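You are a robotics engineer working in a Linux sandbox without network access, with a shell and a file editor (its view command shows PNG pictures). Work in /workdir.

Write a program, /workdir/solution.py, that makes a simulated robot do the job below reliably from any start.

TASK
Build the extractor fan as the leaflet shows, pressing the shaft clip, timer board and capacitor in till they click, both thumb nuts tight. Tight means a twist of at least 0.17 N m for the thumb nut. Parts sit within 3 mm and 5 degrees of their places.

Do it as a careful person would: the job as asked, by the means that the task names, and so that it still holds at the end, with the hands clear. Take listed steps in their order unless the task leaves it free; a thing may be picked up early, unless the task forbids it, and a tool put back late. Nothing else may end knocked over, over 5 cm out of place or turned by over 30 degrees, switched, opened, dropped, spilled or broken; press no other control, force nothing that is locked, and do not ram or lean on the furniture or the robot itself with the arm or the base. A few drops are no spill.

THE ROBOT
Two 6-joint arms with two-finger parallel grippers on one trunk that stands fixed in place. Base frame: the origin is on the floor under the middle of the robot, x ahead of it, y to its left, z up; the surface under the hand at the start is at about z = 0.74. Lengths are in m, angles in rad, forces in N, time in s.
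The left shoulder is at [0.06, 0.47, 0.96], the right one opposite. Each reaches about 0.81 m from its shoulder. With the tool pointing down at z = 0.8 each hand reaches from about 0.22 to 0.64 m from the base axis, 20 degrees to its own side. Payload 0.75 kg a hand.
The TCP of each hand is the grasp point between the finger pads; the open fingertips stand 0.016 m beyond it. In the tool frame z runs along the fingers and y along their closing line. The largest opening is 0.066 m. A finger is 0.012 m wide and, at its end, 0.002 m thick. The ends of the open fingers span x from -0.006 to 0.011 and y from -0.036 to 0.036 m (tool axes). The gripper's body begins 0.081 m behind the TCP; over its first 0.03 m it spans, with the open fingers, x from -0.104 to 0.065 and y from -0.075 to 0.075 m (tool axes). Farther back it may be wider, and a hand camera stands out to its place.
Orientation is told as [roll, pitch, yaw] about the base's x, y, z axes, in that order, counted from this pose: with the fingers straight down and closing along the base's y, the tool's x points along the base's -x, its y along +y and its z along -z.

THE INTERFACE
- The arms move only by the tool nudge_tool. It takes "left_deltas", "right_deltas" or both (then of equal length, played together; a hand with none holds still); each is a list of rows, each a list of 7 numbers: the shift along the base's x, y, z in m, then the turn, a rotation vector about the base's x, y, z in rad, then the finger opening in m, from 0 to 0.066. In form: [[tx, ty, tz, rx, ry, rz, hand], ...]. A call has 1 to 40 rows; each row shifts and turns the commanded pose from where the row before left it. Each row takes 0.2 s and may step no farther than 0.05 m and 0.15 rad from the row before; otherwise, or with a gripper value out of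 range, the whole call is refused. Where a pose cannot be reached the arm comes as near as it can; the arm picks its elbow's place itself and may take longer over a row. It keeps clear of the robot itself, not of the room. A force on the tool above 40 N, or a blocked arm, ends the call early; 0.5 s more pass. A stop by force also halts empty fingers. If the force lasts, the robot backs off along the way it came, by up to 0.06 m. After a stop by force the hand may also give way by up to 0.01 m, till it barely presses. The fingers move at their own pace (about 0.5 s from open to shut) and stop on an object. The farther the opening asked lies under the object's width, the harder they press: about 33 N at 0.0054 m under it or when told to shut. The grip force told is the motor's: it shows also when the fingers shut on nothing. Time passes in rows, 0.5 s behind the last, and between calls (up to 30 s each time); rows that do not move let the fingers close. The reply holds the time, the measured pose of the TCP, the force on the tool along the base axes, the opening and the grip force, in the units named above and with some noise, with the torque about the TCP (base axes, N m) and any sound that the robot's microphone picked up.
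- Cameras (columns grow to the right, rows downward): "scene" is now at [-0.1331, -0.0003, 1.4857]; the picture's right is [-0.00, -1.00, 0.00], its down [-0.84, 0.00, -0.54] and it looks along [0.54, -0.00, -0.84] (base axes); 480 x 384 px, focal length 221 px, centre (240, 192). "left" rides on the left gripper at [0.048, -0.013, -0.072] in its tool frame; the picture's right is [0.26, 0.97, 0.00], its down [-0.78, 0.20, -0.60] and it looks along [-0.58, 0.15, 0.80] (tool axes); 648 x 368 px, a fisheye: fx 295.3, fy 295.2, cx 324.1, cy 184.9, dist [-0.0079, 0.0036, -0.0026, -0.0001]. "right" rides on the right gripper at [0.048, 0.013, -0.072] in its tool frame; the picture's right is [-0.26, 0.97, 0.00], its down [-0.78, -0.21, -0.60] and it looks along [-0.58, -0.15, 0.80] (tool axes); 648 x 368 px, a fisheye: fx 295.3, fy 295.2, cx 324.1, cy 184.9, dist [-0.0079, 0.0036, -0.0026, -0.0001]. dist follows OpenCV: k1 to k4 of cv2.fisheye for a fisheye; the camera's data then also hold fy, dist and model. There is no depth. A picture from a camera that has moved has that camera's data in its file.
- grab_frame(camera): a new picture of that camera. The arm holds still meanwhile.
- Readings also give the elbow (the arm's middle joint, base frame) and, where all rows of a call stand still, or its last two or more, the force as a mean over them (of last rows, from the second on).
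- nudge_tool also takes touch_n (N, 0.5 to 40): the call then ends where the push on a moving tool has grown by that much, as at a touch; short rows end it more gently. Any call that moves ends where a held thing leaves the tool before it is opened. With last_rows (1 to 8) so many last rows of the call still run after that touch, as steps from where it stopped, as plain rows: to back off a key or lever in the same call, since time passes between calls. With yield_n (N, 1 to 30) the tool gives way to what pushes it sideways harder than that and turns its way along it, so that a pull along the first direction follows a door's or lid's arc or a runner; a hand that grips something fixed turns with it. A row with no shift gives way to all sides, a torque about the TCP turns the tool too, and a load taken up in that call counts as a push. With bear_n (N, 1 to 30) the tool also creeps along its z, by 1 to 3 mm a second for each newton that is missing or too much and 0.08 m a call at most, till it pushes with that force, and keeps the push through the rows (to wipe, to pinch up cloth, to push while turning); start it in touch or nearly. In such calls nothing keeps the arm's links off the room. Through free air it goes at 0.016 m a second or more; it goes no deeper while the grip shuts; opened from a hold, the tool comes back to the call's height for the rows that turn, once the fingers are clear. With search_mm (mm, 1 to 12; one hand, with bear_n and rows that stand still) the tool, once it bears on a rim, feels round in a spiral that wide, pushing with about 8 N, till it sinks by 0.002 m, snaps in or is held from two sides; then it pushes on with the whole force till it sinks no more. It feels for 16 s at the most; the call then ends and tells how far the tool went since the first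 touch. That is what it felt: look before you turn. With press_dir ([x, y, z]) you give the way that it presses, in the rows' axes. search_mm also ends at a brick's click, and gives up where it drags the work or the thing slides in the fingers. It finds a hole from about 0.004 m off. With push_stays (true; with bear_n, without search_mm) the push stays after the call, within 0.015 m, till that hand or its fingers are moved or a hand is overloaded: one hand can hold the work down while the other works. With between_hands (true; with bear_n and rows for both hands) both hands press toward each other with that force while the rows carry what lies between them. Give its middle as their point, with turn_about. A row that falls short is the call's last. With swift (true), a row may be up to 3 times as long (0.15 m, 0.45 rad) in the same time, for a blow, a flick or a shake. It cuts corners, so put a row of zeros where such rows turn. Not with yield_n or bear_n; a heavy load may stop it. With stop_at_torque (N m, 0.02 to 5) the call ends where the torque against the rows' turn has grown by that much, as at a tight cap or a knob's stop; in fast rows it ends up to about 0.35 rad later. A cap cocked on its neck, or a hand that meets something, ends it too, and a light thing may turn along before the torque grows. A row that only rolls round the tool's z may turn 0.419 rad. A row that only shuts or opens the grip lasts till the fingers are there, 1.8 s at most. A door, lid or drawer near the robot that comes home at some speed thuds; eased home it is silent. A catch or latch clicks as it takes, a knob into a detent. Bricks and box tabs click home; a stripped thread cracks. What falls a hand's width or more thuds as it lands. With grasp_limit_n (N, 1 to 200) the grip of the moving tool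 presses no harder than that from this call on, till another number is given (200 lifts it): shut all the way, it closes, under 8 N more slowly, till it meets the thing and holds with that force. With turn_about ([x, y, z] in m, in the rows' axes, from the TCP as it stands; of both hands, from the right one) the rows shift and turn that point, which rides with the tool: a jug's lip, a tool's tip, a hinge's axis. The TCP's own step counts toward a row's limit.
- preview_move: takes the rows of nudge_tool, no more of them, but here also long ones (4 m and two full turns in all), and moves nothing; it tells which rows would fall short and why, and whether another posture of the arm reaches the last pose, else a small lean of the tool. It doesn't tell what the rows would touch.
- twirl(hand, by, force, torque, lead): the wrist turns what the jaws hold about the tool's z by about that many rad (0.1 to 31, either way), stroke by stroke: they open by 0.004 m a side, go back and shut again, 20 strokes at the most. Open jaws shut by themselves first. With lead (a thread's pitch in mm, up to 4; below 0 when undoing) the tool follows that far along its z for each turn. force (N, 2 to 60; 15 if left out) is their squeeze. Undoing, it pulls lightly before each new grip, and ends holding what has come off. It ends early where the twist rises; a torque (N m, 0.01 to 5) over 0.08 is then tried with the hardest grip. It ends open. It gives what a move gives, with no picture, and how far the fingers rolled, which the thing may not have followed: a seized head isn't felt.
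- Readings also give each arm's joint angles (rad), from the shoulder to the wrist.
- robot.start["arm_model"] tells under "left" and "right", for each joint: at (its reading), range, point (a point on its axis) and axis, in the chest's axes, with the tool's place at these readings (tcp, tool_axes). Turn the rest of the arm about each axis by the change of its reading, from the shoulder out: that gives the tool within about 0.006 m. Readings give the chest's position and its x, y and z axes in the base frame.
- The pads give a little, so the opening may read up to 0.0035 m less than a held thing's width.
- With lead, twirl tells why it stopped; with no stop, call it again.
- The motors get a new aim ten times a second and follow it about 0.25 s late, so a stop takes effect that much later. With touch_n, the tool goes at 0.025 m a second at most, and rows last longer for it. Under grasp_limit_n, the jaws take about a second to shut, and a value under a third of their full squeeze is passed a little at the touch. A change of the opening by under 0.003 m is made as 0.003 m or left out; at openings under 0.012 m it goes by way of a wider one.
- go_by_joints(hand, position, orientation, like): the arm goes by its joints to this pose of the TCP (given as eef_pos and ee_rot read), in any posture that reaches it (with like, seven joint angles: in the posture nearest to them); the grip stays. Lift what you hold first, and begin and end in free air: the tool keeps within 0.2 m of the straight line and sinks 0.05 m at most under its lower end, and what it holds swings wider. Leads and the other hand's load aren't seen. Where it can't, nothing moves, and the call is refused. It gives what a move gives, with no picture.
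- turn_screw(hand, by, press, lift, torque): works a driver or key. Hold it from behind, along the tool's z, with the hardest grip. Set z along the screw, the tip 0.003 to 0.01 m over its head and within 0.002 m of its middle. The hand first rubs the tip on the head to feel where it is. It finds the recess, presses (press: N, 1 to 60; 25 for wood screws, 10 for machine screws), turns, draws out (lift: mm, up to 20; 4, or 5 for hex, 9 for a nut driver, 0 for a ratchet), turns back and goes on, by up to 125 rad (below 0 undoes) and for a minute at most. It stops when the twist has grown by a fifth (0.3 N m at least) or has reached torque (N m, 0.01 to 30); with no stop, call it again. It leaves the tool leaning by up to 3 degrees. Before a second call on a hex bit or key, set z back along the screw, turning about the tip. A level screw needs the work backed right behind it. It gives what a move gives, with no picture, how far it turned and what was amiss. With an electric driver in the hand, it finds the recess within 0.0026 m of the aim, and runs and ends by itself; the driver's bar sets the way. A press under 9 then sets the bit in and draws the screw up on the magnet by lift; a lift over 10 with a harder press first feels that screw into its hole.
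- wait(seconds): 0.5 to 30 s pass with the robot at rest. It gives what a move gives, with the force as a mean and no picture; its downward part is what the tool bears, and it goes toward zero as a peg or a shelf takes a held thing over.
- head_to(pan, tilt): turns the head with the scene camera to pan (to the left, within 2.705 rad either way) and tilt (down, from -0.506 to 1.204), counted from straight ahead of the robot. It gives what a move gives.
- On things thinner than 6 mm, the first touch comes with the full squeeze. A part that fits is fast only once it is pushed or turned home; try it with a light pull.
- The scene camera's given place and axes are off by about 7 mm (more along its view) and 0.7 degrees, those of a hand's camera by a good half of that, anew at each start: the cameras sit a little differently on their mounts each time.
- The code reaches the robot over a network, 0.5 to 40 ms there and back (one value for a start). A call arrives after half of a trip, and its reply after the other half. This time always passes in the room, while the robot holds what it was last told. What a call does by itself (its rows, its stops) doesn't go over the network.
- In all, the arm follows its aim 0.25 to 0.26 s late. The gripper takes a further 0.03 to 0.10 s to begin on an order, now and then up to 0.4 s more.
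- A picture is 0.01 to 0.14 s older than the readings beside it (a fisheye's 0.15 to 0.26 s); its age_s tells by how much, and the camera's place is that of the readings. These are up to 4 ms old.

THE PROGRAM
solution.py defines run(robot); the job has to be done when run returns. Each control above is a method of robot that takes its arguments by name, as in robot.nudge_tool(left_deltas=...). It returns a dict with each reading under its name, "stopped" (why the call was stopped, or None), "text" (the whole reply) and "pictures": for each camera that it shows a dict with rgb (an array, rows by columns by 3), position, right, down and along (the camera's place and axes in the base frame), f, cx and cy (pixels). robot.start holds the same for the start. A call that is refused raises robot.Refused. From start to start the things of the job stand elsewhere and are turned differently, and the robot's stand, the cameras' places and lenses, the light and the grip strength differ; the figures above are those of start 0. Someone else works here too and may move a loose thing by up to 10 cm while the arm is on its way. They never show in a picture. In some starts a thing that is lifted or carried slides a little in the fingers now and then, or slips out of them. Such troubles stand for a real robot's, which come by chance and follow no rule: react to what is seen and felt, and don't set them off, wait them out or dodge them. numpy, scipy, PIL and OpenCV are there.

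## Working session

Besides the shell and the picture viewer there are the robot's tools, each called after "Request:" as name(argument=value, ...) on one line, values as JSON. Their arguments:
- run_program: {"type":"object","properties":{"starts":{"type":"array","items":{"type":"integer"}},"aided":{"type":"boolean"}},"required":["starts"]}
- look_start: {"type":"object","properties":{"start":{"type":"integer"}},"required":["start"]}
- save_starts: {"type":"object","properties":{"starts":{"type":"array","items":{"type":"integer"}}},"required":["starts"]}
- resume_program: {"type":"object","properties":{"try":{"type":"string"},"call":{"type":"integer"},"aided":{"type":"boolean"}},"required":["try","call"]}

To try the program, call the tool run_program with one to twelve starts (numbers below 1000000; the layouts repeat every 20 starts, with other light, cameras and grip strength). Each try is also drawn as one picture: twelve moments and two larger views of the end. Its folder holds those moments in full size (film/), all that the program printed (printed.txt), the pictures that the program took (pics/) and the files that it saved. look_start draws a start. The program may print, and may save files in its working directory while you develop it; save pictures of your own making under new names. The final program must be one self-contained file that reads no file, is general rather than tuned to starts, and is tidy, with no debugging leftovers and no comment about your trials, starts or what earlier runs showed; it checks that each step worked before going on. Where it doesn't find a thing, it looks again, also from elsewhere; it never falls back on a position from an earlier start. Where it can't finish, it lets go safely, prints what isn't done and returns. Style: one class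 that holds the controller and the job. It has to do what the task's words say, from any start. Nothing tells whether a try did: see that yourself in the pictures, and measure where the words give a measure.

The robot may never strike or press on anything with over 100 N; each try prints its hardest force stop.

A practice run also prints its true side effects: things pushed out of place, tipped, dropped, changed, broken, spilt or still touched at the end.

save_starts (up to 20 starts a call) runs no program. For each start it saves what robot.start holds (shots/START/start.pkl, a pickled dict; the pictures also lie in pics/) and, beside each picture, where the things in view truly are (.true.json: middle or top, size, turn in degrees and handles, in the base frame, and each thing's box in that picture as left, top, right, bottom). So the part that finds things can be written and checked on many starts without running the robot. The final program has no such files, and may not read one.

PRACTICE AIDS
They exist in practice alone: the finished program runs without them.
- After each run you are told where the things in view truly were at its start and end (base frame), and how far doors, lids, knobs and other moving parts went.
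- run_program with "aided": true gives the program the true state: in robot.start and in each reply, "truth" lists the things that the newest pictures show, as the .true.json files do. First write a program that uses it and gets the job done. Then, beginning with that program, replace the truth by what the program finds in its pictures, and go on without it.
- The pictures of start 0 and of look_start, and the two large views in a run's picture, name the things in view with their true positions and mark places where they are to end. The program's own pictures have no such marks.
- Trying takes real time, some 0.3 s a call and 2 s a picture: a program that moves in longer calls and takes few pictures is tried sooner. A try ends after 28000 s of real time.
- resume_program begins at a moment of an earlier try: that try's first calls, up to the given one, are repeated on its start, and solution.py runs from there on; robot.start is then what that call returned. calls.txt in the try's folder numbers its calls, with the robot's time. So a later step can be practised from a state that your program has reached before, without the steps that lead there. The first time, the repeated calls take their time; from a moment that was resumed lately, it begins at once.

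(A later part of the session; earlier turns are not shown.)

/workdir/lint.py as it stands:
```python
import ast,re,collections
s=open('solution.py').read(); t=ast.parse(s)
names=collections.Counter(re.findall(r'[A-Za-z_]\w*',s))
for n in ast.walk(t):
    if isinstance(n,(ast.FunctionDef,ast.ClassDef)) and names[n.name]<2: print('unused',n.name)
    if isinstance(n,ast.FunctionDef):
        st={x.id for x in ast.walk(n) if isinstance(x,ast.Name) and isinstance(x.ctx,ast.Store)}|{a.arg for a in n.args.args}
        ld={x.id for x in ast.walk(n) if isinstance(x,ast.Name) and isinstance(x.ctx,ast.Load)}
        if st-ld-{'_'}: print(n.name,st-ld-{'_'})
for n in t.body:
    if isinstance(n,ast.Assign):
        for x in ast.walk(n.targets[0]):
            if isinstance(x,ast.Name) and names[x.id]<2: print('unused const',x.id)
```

```bash
cd /workdir; ls; wc -l src/*.py; cat build.py; diff -r src src_060 | head -200
```

```text
a.txt
b.txt
build.py
cal12.pkl
cal16.pkl
cal17.pkl
cams1.pkl
cams2.pkl
cap_rows.pkl
ch1.py
core.py
dev
ds.py
dv.py
e1.py
e2.py
e3.py
e4.py
ed.py
hfit.py
lay.py
layouts.pkl
lib0.py
lint.py
mm.py
nuts.py
p1.py
p2.py
p3.py
p4.py
pfit.py
pics
plan_check.txt
r0.txt
rl.py
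runs
shots
show.py
sm.py
solution.py
src
src_040
src_045
src_048
src_053
src_056
src_057
src_058
src_060
src_old1
st.sh
start0
t1.py
t10.py
t100.py
t101.py
t102.py
t103.py
t104.py
t105.py
t106.py
t107.py
t11.py
t12.py
t13.py
t14.py
t15.py
t16.py
t17.py
t18.py
t19.py
t2.py
t20.py
t21.py
t22.py
t23.py
t24.py
t25.py
t26.py
t27.py
t28.py
t29.py
t3.py
t30.py
t31.py
t32.py
t33.py
t33b.py
t34.py
t35.py
t36.py
t4.py
t40.py
t41.py
t42.py
t43.py
t44.py
t45.py
t46.py
t47.py
t48.py
t49.py
t5.py
t50.py
t51.py
t52.py
t53.py
t54.py
t55.py
t56.py
t57.py
t58.py
t59.py
t6.py
t60.py
t61.py
t62.py
t63.py
t64.py
t65.py
t66.py
t67.py
t68.py
t69.py
t7.py
t70.py
t71.py
t72.py
t8.py
t80.py
t81.py
t82.py
t83.py
t84.py
t85.py
t86.py
t9.py
t90.py
t91.py
t92.py
t93.py
t94.py
t95.py
t96.py
t97.py
t98.py
t99.py
trk0.py
truth.py
tv.py
vis0.py
   230 src/a_geom.py
   183 src/b_shapes.py
   196 src/c_fit.py
   154 src/cc_parts.py
   281 src/d_robot.py
   255 src/dd_survey.py
   194 src/de_plan.py
   230 src/e_handle.py
   329 src/f_job.py
  2052 total
"""python3 build.py [final | dev/eX.py [runs/RUN/stateN.pkl]]"""
import sys,glob,re,base64,zlib
src=''.join(open(f).read() for f in sorted(glob.glob('src/*.py'))).replace('#INIT\n','')
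open('core.py','w').write(src)
if sys.argv[1:]==['final']:
    src=re.sub(r'^ *self\.note\(.*\n','',src,flags=re.M).rstrip('\n')+'\n\n\ndef run(robot):\n    FanBuilder(robot).build()\n'
    src=re.sub(r'\n{4,}','\n\n\n',src)
elif len(sys.argv)>1:
    src=src+open('dev/hooks.py').read()+open(sys.argv[1]).read()
    src+='\nSTATE=%r\n'%(base64.b64encode(zlib.compress(open(sys.argv[2],'rb').read())) if len(sys.argv)>2 else None)
open('solution.py','w').write(src); compile(src,'solution.py','exec')
diff -r src/c_fit.py src_060/c_fit.py
139,142d138
< def best_fit(fits):
<     return max(fits, key=lambda found: found["found"] * found["match"])
< 
< 
165,166c161
<     table = sample(colours, pixels)[sample(shown.astype(np.float32), pixels) > 0.9]
<     table = table if len(table) > 20 else colours[shown]
---
>     table = sample(colours, pixels[sample(shown.astype(np.float32), pixels) > 0.9])
diff -r src/dd_survey.py src_060/dd_survey.py
45c45
<     def detect(self, views, name, least, slack=1.0):
---
>     def detect(self, views, name, slack=1.0):
57c57
<         best, best_merit, faint = None, 0.0, 0.0
---
>         best, best_merit, faint, least = None, 0.0, 0.0, 0.4 if len(views) <= 2 * len(SURVEY) else 0.32
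69c69,70
<             fits = [best_fit(self.match(chosen[0], name, raised(place, lift), sigma) for place in places)]
---
>             fits = [self.match(chosen[0], name, raised(place, lift), sigma) for place in places]
>             fits = [max(fits, key=lambda f: f["found"] * f["match"])]
78c79
<     def beside_board(self, views, name, least):
---
>     def beside_board(self, views, name):
85,86c86,88
<         best = best_fit(self.match(view, name, place, (4, 4, 1, 0.5, 0.5, 3)) for place in places for view in views)
<         return best["place"] if best["match"] > least + 0.1 else None
---
>         best = max((self.match(view, name, place, (4, 4, 1, 0.5, 0.5, 3)) for place in places for view in views),
>                    key=lambda found: found["found"] * found["match"])
>         return best["place"] if best["match"] > 0.5 else None
145c147
<     def find_housing(self, views, least):
---
>     def find_housing(self, views):
149c151
<             place = self.detect(views, name, least, 3.0)
---
>             place = self.detect(views, name, 3.0)
164c166
<         for turn, least in ((0.0, 0.4), (0.7, 0.32), (-0.7, 0.32)):
---
>         for turn in (0.0, 0.7, -0.7):
166,167c168
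<             calibrated = calibrated or self.find_housing(views, least)
<             views = [self.locate_view(view) for view in views]
---
>             calibrated = calibrated or self.find_housing(views)
170c171
<                     place = None if name in self.where else finder(views, name, least)
---
>                     place = None if name in self.where else finder([self.locate_view(view) for view in views], name)
214,239d214
<     def in_fan(self, name):
<         """Looks for a part that has fallen into or onto the fan and lies about level; gives its place or None."""
<         spots = apply(self.where["housing"], corners(range(-84, 85, 14), range(-70, 71, 14), (0,)))
<         hand, heights = nearest_hand(spots.mean(0)), widened(self.heights(name), LOOKS[kind_of(name)][1] / 2)
<         places = [raised(pose(spot), -headroom(heights, spot[None])) for spot in spots]
<         for turn, distance, tries in ((0, 230, 150), (0.9, 170, 900)):
<             tool = self.vantage(hand, np.mean(places, 0)[:3, 3], turn, 0, distance)
<             view = self.look(hand) if tool is None else self.look_from(hand, tool)
<             found = best_fit(self.match(view, name, place, (6, 6, 4, 8, 8, 1), tries) for place in places)
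<             self.note("in fan", name, found)
<             if found["match"] < 0.6:
<                 return None
<             places = [found["place"]]
<         self.tipped.discard(name)
<         return places[0]
< 
<     def seek(self, name):
<         """Looks for a clear sight of a thing, else for a doubtful one; gives its place or None, and the pictures."""
<         slack = 2.0 if name == "housing" else 1.0
<         for views in self.search(np.r_[apply(self.where[name], footprint(name).mean(0))[:2], TABLE]):
<             place = self.detect(views, name, 0.52, slack)
<             if place is not None:
<                 return place, views
<         place = None if name in ("housing", "cover", "flap", *MARKS) else self.in_fan(name)
<         return self.detect(views, name, 0.35, slack) if place is None else place, views
< 
244,255c219,233
<         place, views = self.seek(sought)
<         if place is None:
<             raise self.Failed(f"the {name} can't be found")
<         self.note("found again", name, place[:3, 3] - last[:3, 3])
<         if sought != name:
<             cover = max(equivalents(sought, place), key=lambda p: p[:3, 0] @ last[:3, 0])
<             place = cover @ inv(last) @ self.where[name]
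<         self.put(name, flat(*place[:2, 3], yaw_of(place)) if name == "housing" else place)
<         if name in MARKS:
<             self.orient(views, name)
<         if name in STANDING and norm((last - self.where["holder"])[:2, 3]) < 40:
<             self.shift_holder(name, last)
---
>         for views in self.search(np.r_[apply(last, footprint(sought).mean(0))[:2], TABLE]):
>             place = self.detect(views, sought, 2.0 if name == "housing" else 1.0)
>             if place is None:
>                 continue
>             self.note("found again", name, place[:3, 3] - last[:3, 3])
>             if sought != name:
>                 cover = max(equivalents(sought, place), key=lambda p: p[:3, 0] @ last[:3, 0])
>                 place = cover @ inv(last) @ self.where[name]
>             self.put(name, flat(*place[:2, 3], yaw_of(place)) if name == "housing" else place)
>             if name in MARKS:
>                 self.orient(views, name)
>             if name in STANDING and norm((last - self.where["holder"])[:2, 3]) < 40:
>                 self.shift_holder(name, last)
>             return
>         raise self.Failed(f"the {name} can't be found")
diff -r src/f_job.py src_060/f_job.py
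298c298
<             except Exception:
---
>             except self.Failed:
```

```bash
cd /workdir; python3 build.py final; python3 lint.py; awk 'length>120' solution.py | wc -l; wc -l solution.py; sed -n 1,420p solution.py
```

```text
unused __init__
0
2021 solution.py
"""Builds the extractor fan. All lengths are in mm and all poses are 4x4 matrices in the base frame."""
from functools import cache

import cv2
import numpy as np
from scipy.optimize import least_squares
from scipy.sparse.csgraph import dijkstra
from scipy.spatial import ConvexHull
from scipy.spatial.transform import Rotation

TABLE = 740.0
HANDS = ("left", "right")
OTHER = {"left": "right", "right": "left"}
SHOULDER = {"left": np.array([60.0, 470.0]), "right": np.array([60.0, -470.0])}
SHOULDER_HEIGHT, UPPER_ARM, ELBOW_OFFSET, FOREARM, HAND_LENGTH, REACH = 960.0, 305.8, 0.196, 300.0, 199.8, 598.0
TOOL_DOWN = np.diag([-1.0, 1.0, -1.0, 1.0])
JOINTS = [0, 1, 3, 4, 5, 6]
STIFFNESS = np.array([200.0, 200.0, 260.0, 55.0, 55.0, 55.0]) * 1000
OPEN = 66.0
TIP = 16.0
inv = np.linalg.inv
norm = np.linalg.norm


# ---------------------------------------------------------------- geometry

def pose(shift=(0, 0, 0), turn=(0, 0, 0)):
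    """The pose that turns by a rotation vector and then shifts."""
    matrix = np.eye(4)
    matrix[:3, :3] = cv2.Rodrigues(np.array(turn, float))[0]
    matrix[:3, 3] = shift
    return matrix


def flat(x, y, yaw=0.0, z=TABLE):
    return pose((x, y, z), (0, 0, yaw))


def raised(matrix, height):
    return pose((0, 0, height)) @ matrix


def turn_of(matrix):
    return Rotation.from_matrix(matrix[:3, :3]).as_rotvec()


def twist_of(matrix):
    return np.r_[matrix[:3, 3], turn_of(matrix)]


def yaw_of(matrix):
    return np.arctan2(matrix[1, 0], matrix[0, 0])


def tilt_of(matrix):
    return np.arccos(np.clip(matrix[2, 2], -1, 1))


def apply(matrix, points):
    return np.asarray(points, float) @ matrix[:3, :3].T + matrix[:3, 3]


def wrap(angle):
    return (angle + np.pi) % (2 * np.pi) - np.pi


def between(first, second, share):
    """The pose a share of the way from the first to the second."""
    matrix = pose(turn=share * turn_of(second @ inv(first))) @ first
    matrix[:3, 3] = first[:3, 3] + share * (second[:3, 3] - first[:3, 3])
    return matrix


def straight(start, end, pace):
    """Poses along a straight line, no more than pace apart."""
    count = int(max(norm(end[:3, 3] - start[:3, 3]) / pace, norm(turn_of(end @ inv(start))) / 0.1)) + 1
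    return [between(start, end, (i + 1) / count) for i in range(count)]


def lean_of(tool):
    return np.arccos(np.clip(-tool[..., 2, 2], -1, 1))


def heading_of(tool):
    return np.arctan2(-tool[0, 1], tool[1, 1])


def tool_at(point, heading, lean=0.0):
    """A tool pose whose camera looks toward heading and whose fingers lean that way."""
    return pose(point, (0, 0, heading)) @ pose(turn=(0, -lean, 0)) @ TOOL_DOWN


def bearing(hand, point):
    away = np.asarray(point)[:2] - SHOULDER[hand]
    return np.arctan2(away[1], away[0])


def span(hand, point):
    return norm(np.asarray(point)[:2] - SHOULDER[hand])


def arm_line(hand, wrists):
    """Points along the outer half of an arm, as seen from above."""
    return np.linspace(wrists, (wrists + SHOULDER[hand]) / 2, 4)


def shortfall(value, ample, least):
    """A cost that grows as a value sinks below what is ample; it is infinite below the least."""
    return np.where(value > least, 2 * ((ample - value).clip(0) / (ample - least)) ** 2, np.inf)


def nearest_hand(point):
    return min(HANDS, key=lambda hand: span(hand, point))


def upright(hand, point, spin):
    return tool_at(point, bearing(hand, point) + spin)


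def postures(hand, tools):
    """The elbow-up joint angles for many tool poses, and how far the wrist is then from the shoulder."""
    side = 1 if hand == "left" else -1
    x, y, z = (tools[:, :3, 3] - HAND_LENGTH * tools[:, :3, 2] - np.r_[SHOULDER[hand], SHOULDER_HEIGHT]).T
    swing, slope, far = np.arctan2(y, x), np.arctan2(np.hypot(x, y), z), norm([x, y, z], axis=0)
    upper, lower = (np.arccos(np.clip((a * a + far * far - b * b) / (2 * a * far), -1, 1))
                    for a, b in ((UPPER_ARM, FOREARM), (FOREARM, UPPER_ARM)))
    forearm = Rotation.from_euler("ZY", np.c_[swing, slope + lower]).as_matrix()
    wrist = forearm.transpose(0, 2, 1) @ tools[:, :3, :3]
    return np.c_[-side * swing, slope - upper - ELBOW_OFFSET, upper + lower + ELBOW_OFFSET,
                 -side * np.arctan2(wrist[:, 1, 2], wrist[:, 0, 2]), np.arccos(wrist[:, 2, 2].clip(-1, 1)),
                 -side * np.arctan2(wrist[:, 2, 1], -wrist[:, 2, 0])], far


def strain(hand, tools):
    """How awkward tool poses are for an arm; infinite where it can't take them safely."""
    joints, far = postures(hand, tools)
    swing, shoulder, elbow, roll, pitch, spin = joints.T
    fine = (far < REACH) & (np.abs(swing) < 1.9) & (shoulder > -0.7) & (shoulder < 1.225) & (elbow < 2.6) \
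        & (np.abs(roll) < 1.3) & (pitch > 0.15) & (pitch < 2.08) & (np.abs(spin) < 2.9)
    cost = ((far - 570).clip(0) / 28) ** 2 + 0.03 * spin ** 2 + 2 * (np.abs(spin) - 2.4).clip(0) + 0.3 * roll ** 2 \
        + 2 * (0.6 - pitch).clip(0) + 12 * (shoulder - 1.09).clip(0) + 200 * (shoulder - 1.185).clip(0)
    return np.where(fine, cost, np.inf)


def effort(hand, tools):
    """The strain at tool poses and on the way up from them."""
    every = tools.reshape(-1, 4, 4)
    return ((strain(hand, every) + strain(hand, raised(every, 45))) / 2).reshape(tools.shape[:-2])


def within_reach(hand, tool):
    """The pose, drawn toward the shoulder if the arm is too short for it."""
    away = tool[:3, 3] - HAND_LENGTH * tool[:3, 2] - np.r_[SHOULDER[hand], SHOULDER_HEIGHT]
    excess = norm(away[:2]) - np.sqrt((REACH - 1) ** 2 - away[2] ** 2)
    return pose(np.r_[-max(excess, 0) * away[:2] / norm(away[:2]), 0]) @ tool


def circle(radius, z=0.0, centre=(0, 0), count=16, start=0.0, end=360.0):
    angle = np.radians(start + (np.arange(count) + 0.5) / count * (end - start))
    return np.c_[centre[0] + radius * np.cos(angle), centre[1] + radius * np.sin(angle), np.full(count, z)]


def corners(xs, ys, zs):
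    return np.array([(x, y, z) for x in xs for y in ys for z in zs], float)


def solid(*points):
    """The convex hull of the points: its bounding planes and its corners."""
    hull = ConvexHull(np.vstack(points))
    return np.unique(np.round(hull.equations, 5), axis=0), hull.points[hull.vertices]


def box(xs, ys, zs):
    return solid(corners(xs, ys, zs))


def drum(radius, low, high, centre=(0, 0)):
    return solid(circle(radius, low, centre, 20), circle(radius, high, centre, 20))


def tube(inner, outer, low, high, centre=(0, 0), start=0, end=360):
    return [solid(*[circle(r, z, centre, 2, a - 7.5, a + 22.5) for r in (inner, outer) for z in (low, high)])
            for a in range(start, end, 15)]


def hidden(points, eye, solids, margin=-0.4):
    """Which points have one of the solids between them and the eye."""
    covered = np.zeros(len(points), bool)
    for planes, _ in solids:
        here = points @ planes[:, :3].T + planes[:, 3] - margin
        slope = (eye - points) @ planes[:, :3].T + 1e-9
        cross = -here / slope
        enter = np.where(slope < 0, cross, 0).max(1).clip(0)
        leave = np.where(slope > 0, cross, 1).min(1).clip(None, 1)
        covered |= enter < leave
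    return covered


# ---------------------------------------------------------------- pictures

def project(lens, points):
    """Pixels of points given in the axes of a fisheye camera."""
    fx, fy, cx, cy, k1, k2, k3, k4 = lens
    radius = np.hypot(points[..., 0], points[..., 1]) + 1e-9
    angle = np.arctan2(radius, points[..., 2])
    square = angle * angle
    scale = angle * (1 + square * (k1 + square * (k2 + square * (k3 + square * k4)))) / radius
    return np.stack([fx * scale * points[..., 0] + cx, fy * scale * points[..., 1] + cy], -1)


def sample(image, pixels):
    count = pixels.size // 2
    grid = np.zeros((count + -count % 1024, 2), np.float32)
    grid[:count] = pixels.reshape(-1, 2)
    values = cv2.remap(image, grid.reshape(-1, 1024, 2), None, cv2.INTER_LINEAR, borderMode=cv2.BORDER_REPLICATE)
    return values.reshape((-1,) + image.shape[2:])[:count].reshape(pixels.shape[:-1] + image.shape[2:])


def in_frame(lens, pixels, border=4):
    u, v = pixels[..., 0], pixels[..., 1]
    inside = (u > border) & (u < 647 - border) & (v > border) & (v < 367 - border)
    return inside & (np.hypot(u - lens[2], v - lens[3]) < 316 - border)


def features(rgb):
    """Brightness and two colour contrasts; edges are looked for in these."""
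    red, green, blue = cv2.split(np.sqrt(rgb.astype(np.float32) + 6) * 22)
    colour = cv2.GaussianBlur(cv2.merge([red - blue, green - (red + blue) / 2]), (0, 0), 0.7)
    return np.dstack([(red + green + blue) / 3, colour * 1.2])


# ---------------------------------------------------------------- models of the parts
# An edge is a row: point, tangent, a vector across it, kind. A BAR is a bright strip and a SLOT a dark one,
# that vector being the half width. A STEP is a change of any sort. The other kinds tell how the picture
# changes along the vector: it gets brighter, darker, or takes on a colour.
BAR, SLOT, STEP, RISE, FALL, RED, GREEN, BLUE, ORANGE = range(9)
CONTRAST = np.array([(1, 0, 0), (-1, 0, 0), (0, 0, 0), (1, 0, 0), (-1, 0, 0),
                     (0, 0.3, -1), (0, -0.3, 1), (0, -1, 0), (0, 1, 0.5)])
UP = np.array([0.0, 0.0, 1.0])


def line(start, end, across=UP, kind=STEP, pitch=3.0):
    start, end = np.array(start, float), np.array(end, float)
    count = max(2, int(norm(end - start) / pitch))
    points = start + np.outer((np.arange(count) + 0.5) / count, end - start)
    return np.c_[points, np.tile(np.r_[(end - start) / norm(end - start), across, kind], (count, 1))]


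def arc(radius, z, across=-1.0, kind=STEP, centre=(0, 0), count=48, start=0, end=360):
    out = circle(1, 0, (0, 0), count, start, end)
    points = circle(radius, z, centre, count, start, end)
    return np.c_[points, -out[:, 1], out[:, 0], out[:, 2], out * across, np.full(count, kind)]


def frame(x, y, z, across=-1.0, kind=STEP, pitch=3.0):
    return np.vstack([line((3 - x, s * y, z), (x - 3, s * y, z), (0, s * across, 0), kind, pitch) for s in (-1, 1)]
                     + [line((s * x, 3 - y, z), (s * x, y - 3, z), (s * across, 0, 0), kind, pitch) for s in (-1, 1)])


def creases(edges, face):
    """Edges between a face and the side that their vector points away from; they count where they are an outline."""
    return np.c_[edges, np.tile(face, (len(edges), 1))]


def plate(border, face, kind, pitch=1.5):
    """The creases of a flat plate; face is half its thickness and the border runs clockwise about it."""
    face, rows = np.array(face, float), []
    for start, end in border:
        inward = np.cross(np.subtract(end, start), face)
        for side in (-face, face):
            rows.append(creases(line(start + side, end + side, inward / norm(inward), kind, pitch), side / norm(side)))
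    return np.vstack(rows)


def model(edges=(), solids=(), drums=(), outlines=(), fuzz=0.8):
    """A shape: its edges, what hides them, upright drums (radius, low, high, kind) and creases.

    fuzz tells by how many pixels its edges may stray in a picture."""
    outlines = list(outlines)
    for radius, low, high, kind in drums:
        count = int(np.clip(4 * radius, 12, 64))
        outlines += [creases(arc(radius, z, -1, kind, count=count), face) for z, face in ((low, -UP), (high, UP))]
    return {"edges": np.vstack([np.zeros((0, 10)), *edges]), "solids": list(solids), "drums": list(drums),
            "creases": np.vstack([np.zeros((0, 13)), *outlines]), "fuzz": fuzz}


def outline(shape, eye):
    """The edges of a shape together with its outline as it looks from the eye."""
    rows = shape["creases"].copy()
    sight = eye - rows[:, :3]
    rim = ((sight * rows[:, 6:9]).sum(1) < 0) != ((sight * rows[:, 10:]).sum(1) > 0)
    rows[:, 6:9] -= rows[:, 10:]
    edges = [shape["edges"], rows[rim, :10]]
    for radius, low, high, kind in shape["drums"]:
        if norm(eye[:2]) > 1.1 * radius:
            for side in (-1, 1):
                angle = np.arctan2(eye[1], eye[0]) + side * np.arccos(radius / norm(eye[:2]))
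                out = np.array([np.cos(angle), np.sin(angle), 0])
                edges.append(line(radius * out + (low + 1) * UP, radius * out + (high - 1) * UP, -out, kind, 1.5))
    return np.vstack(edges)


AXIS = (-22.0, 0.0)
SOCKET = (60.0, 26.0)
STUDS = ((75.0, 60.0), (-75.0, -60.0))

RIM = [frame(88.75, 73.75, 52, 1.25, BAR), arc(55.7, 56.3, 1.1, BAR, AXIS, 80, -178, 88),
       line((-74.3, 3, 50.3), (-74.3, 70, 50.3), (1.25, 0, 0), BAR),
       line((-23.5, 60, 50.3), (-23.5, 70, 50.3), (1.25, 0, 0), BAR),
       line((-69, 98.1, 43.3), (-28, 98.1, 43.3), (0, -1, 0), RISE),
       line((-72, 78, 43.3), (-72, 95, 43.3), (1, 0, 0), RISE),
       line((-25.1, 78, 43.3), (-25.1, 95, 43.3), (-1, 0, 0), RISE),
       *[arc(5.5, 69.6, -1, RISE, stud, 12) for stud in STUDS]]
FITTINGS = [arc(51.5, 51, 1.5, BAR, AXIS, 40, -178, 88), arc(25, 11.4, 1.1, BAR, AXIS, 40),
            arc(14.7, 20.3, 1, BAR, SOCKET, 24), line((65.6, -8, 18.8), (65.6, -58, 18.8), (1, 0, 0), RISE),
            line((52, -8, 5), (52, -58, 5), (-1, 0, 0), RISE),
            line((54, -4.1, 18.8), (65, -4.1, 18.8), (0, 1, 0), RISE)]
WALLS = [*[box((-90, 90), (s * 72.5, s * 75), (0, 52)) for s in (-1, 1)],
         *[box((s * 87.5, s * 90), (-75, 75), (0, 52)) for s in (-1, 1)],
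         *tube(53.7, 57, 0, 56.3, AXIS, -180, 90), *tube(50.5, 54, 0, 50.5, AXIS, -180, 90),
         box((-75.6, -73), (0, 73), (0, 50.3)), box((-24.8, -22.2), (52, 73), (0, 50.3)),
         *[drum(5.5, 0, 69.6, stud) for stud in STUDS], *[drum(3, 69, 84, stud) for stud in STUDS],
         box((-72, -25), (75, 98), (0, 43.3)), box((-90, 90), (-75, 75), (0, 4))]
SLOTS = [(a, b, 9.5 * row) for a, b in ((-62, -24.3), (-20, 20), (24.3, 62)) for row in range(-6, 7)
         if a != -20 or abs(row) > 2]
FLAP_BORDER = [((22.7, 0, 2), (22.7, 0, 44)), ((22.7, 0, 44.5), (17.5, 0, 44.5)), ((15.7, 0, 46), (13.4, 0, 58)),
               ((9, 0, 62), (-9, 0, 62)), ((-13.4, 0, 58), (-15.7, 0, 46)), ((-17.5, 0, 44.5), (-22.7, 0, 44.5)),
               ((-22.7, 0, 44), (-22.7, 0, 2))]
BOARD_BORDER = [((0, -25, 1), (0, -25, 58)), ((0, -25, 58), (0, 25, 58)), ((0, 25, 58), (0, 25, 1))]

SHAPES = {
    "housing": model(RIM + FITTINGS, WALLS),
    "mount": model([], tube(18.7, 23, 0, 17.3), [(23, 0, 17.3, FALL)],
                   [creases(arc(18.7, z, 1, FALL, count=32), face) for z, face in ((0.6, -UP), (17.3, UP))], 1.3),
    "motor": model([arc(18, 20.4), arc(7, 21.3, -1, ORANGE, count=24)], [drum(18, 0, 20.4), drum(3, 0, 46)],
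                   [(2.9, 23, 45.8, STEP)]),
    "impeller": model([arc(38.2, 21, -1, STEP, count=64), arc(35.5, 21, 1, RISE), arc(8, 16, -1, RISE, count=24),
                       arc(3.1, 16, 1, RISE, count=12)], [drum(8, 0, 16), *tube(31, 37, 0, 20), drum(38, 0, 2)],
                      [(38.2, 0, 21, BLUE)]),
    "clip": model([arc(4.2, 0, 1, RISE, count=24)], [drum(7.4, 0, 12)], [(7.35, 0, 11.55, RED)], [], 1.4),
    "capacitor": model([arc(11, 54, 1, RISE, count=32)], [drum(12.5, 0, 54)], [(12.7, 0, 54, STEP)]),
    "ring": model([arc(53.2, 2.4, count=64), arc(24.95, 14, 1.2, BAR), arc(23.75, 0)],
                  [*tube(23.8, 26.1, 0, 14), *tube(24, 53, 0, 2.4)]),
    "filter": model([arc(26.5, 14, -1, RISE, count=64)], [drum(29, 0, 14)], [(29, 0, 14, FALL)]),
    "nut": model([arc(12.2, 14, -1, RISE), arc(2.5, 14, 1, RISE, count=20)], [drum(12, 0, 14)]),
    "flap": model([], [box((-22.7, 22.7), (-1.5, 1.5), (0, 44.5)), box((-13, 13), (-1.5, 1.5), (0, 62))],
                  outlines=[plate(FLAP_BORDER, (0, 1.5, 0), ORANGE)]),
    "board": model([], [box((-0.8, 0.8), (-25, 25), (0, 58)), box((0, 12), (-21, -3), (18, 30)),
                        box((0, 8), (4, 20), (18, 36))], [], [plate(BOARD_BORDER, (0.8, 0, 0), GREEN)], 1.2),
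    "cover": model([frame(92.8, 77.8, 26.3, -1, RISE, 4), *[arc(2.8, 26.3, 1, RISE, stud, 10) for stud in STUDS],
                    *[line((a + 2, y, 26.3), (b - 2, y, 26.3), (0, 1.8, 0), SLOT, 8) for a, b, y in SLOTS],
                    *[line((x, y - 1, 26.3), (x, y + 1, 26.3), (side, 0, 0), RISE)
                      for a, b, y in SLOTS for x, side in ((a, -1), (b, 1))]],
                   [box((-93, 93), (-78, 78), (0, 26.3)), drum(17.2, 0, 41)]),
    "holder": model([frame(40, 45, 10)], [box((-40, 40), (-45, 45), (0, 10)), box((-19, 19), (-30, -15), (0, 24)),
                                          box((-19, 19), (15, 32), (0, 24))]),
}
# Bare metal mirrors the table where it is upright, so other edges of it show once it has tipped over.
TIPPED_SHAPES = {
    **SHAPES,
    "motor": model([arc(18.1, z) for z in (0.7, 6.8, 13.9, 20.4)], SHAPES["motor"]["solids"],
                   SHAPES["motor"]["drums"], fuzz=1.0),
    "nut": model([arc(12.2, 14), arc(12.2, 3.8), arc(7.5, 0, count=28), arc(3.6, 0, count=16),
                  arc(2.5, 14, 1, RISE, count=16)], [drum(12, 3.8, 14), drum(7.5, 0, 3.8)], fuzz=1.0),
}
# A finger as two solids, and points on the outside of a finger and of the rest of the hand, in the tool's frame.
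FINGER = [np.vstack([corners((-3, 7), (0, 1.5), (16,)), corners((-27, 17), (3, 22), (-36,))]),
          np.vstack([corners((-27, 17), (3, 22), (-33,)), corners((-35, 26), (4, 25), (-44, -70))])]
FINGER_SKIN = np.array([(x, y, z) for z in range(16, -72, -4) for y in np.linspace(0, min(2.5 + 0.37 * (16 - z), 26), 3)
                        for x in np.linspace(max(-4 - 0.45 * (16 - z), -36), min(8 + 0.25 * (16 - z), 27), 5)])
HAND_SKIN = np.vstack([corners(np.linspace(-38, 32, 6), np.linspace(-77, 77, 11), (-79, -96)),
                       corners(np.linspace(-110, 65, 13), np.linspace(-30, 30, 5), (-81, -96, -111)),
                       corners((45, 60), (-25, 0, 25), (-68,)), *[circle(50, z) for z in range(-130, -260, -25)]])


def fingers(width):
    return [solid((piece + (0, width / 2, 0)) * (1, side, 1)) for piece in FINGER for side in (-1, 1)]


def finger_skin(width):
    return np.vstack([(FINGER_SKIN + (0, width / 2, 0)) * (1, side, 1) for side in (-1, 1)])


# ---------------------------------------------------------------- the room as a map of heights

CELL = 2.0


def relief(things):
    """Heights over a grid on the table, from pairs of a place and solids."""
    heights = np.full((1000, 500), TABLE, np.float32)
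    for points in sorted((apply(place, s[1]) for place, solids in things for s in solids), key=lambda p: p[:, 2].max()):
        cells = np.round((points[:, :2] + (0, 1000)) / CELL * 16).astype(np.int32)
        cv2.fillConvexPoly(heights, cv2.convexHull(cells), float(points[:, 2].max()), shift=4)
    return heights


def widened(heights, margin):
    size = 2 * int(round(margin / CELL)) + 1
    kernel = cv2.getStructuringElement(cv2.MORPH_ELLIPSE if size < 12 else cv2.MORPH_RECT, (size, size))
    return cv2.dilate(heights, kernel)


def margins(heights):
    """The map widened for the fingers (tightly and roomily) and for the rest of the hand."""
    return [widened(heights, margin) for margin in (2, 6, 8)]


def headroom(heights, points):
    """How far the lowest of the points is above the map."""
    cells = np.round((points[..., :2] + (0, 1000)) / CELL).astype(int)
    return (points[..., 2] - heights[cells[..., 1].clip(0, 999), cells[..., 0].clip(0, 499)]).min(-1)


# ---------------------------------------------------------------- fitting a model to a picture

# A picture is burnt out where it is brighter than this; an edge that is missing there counts for less.
GLARE = 350
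```

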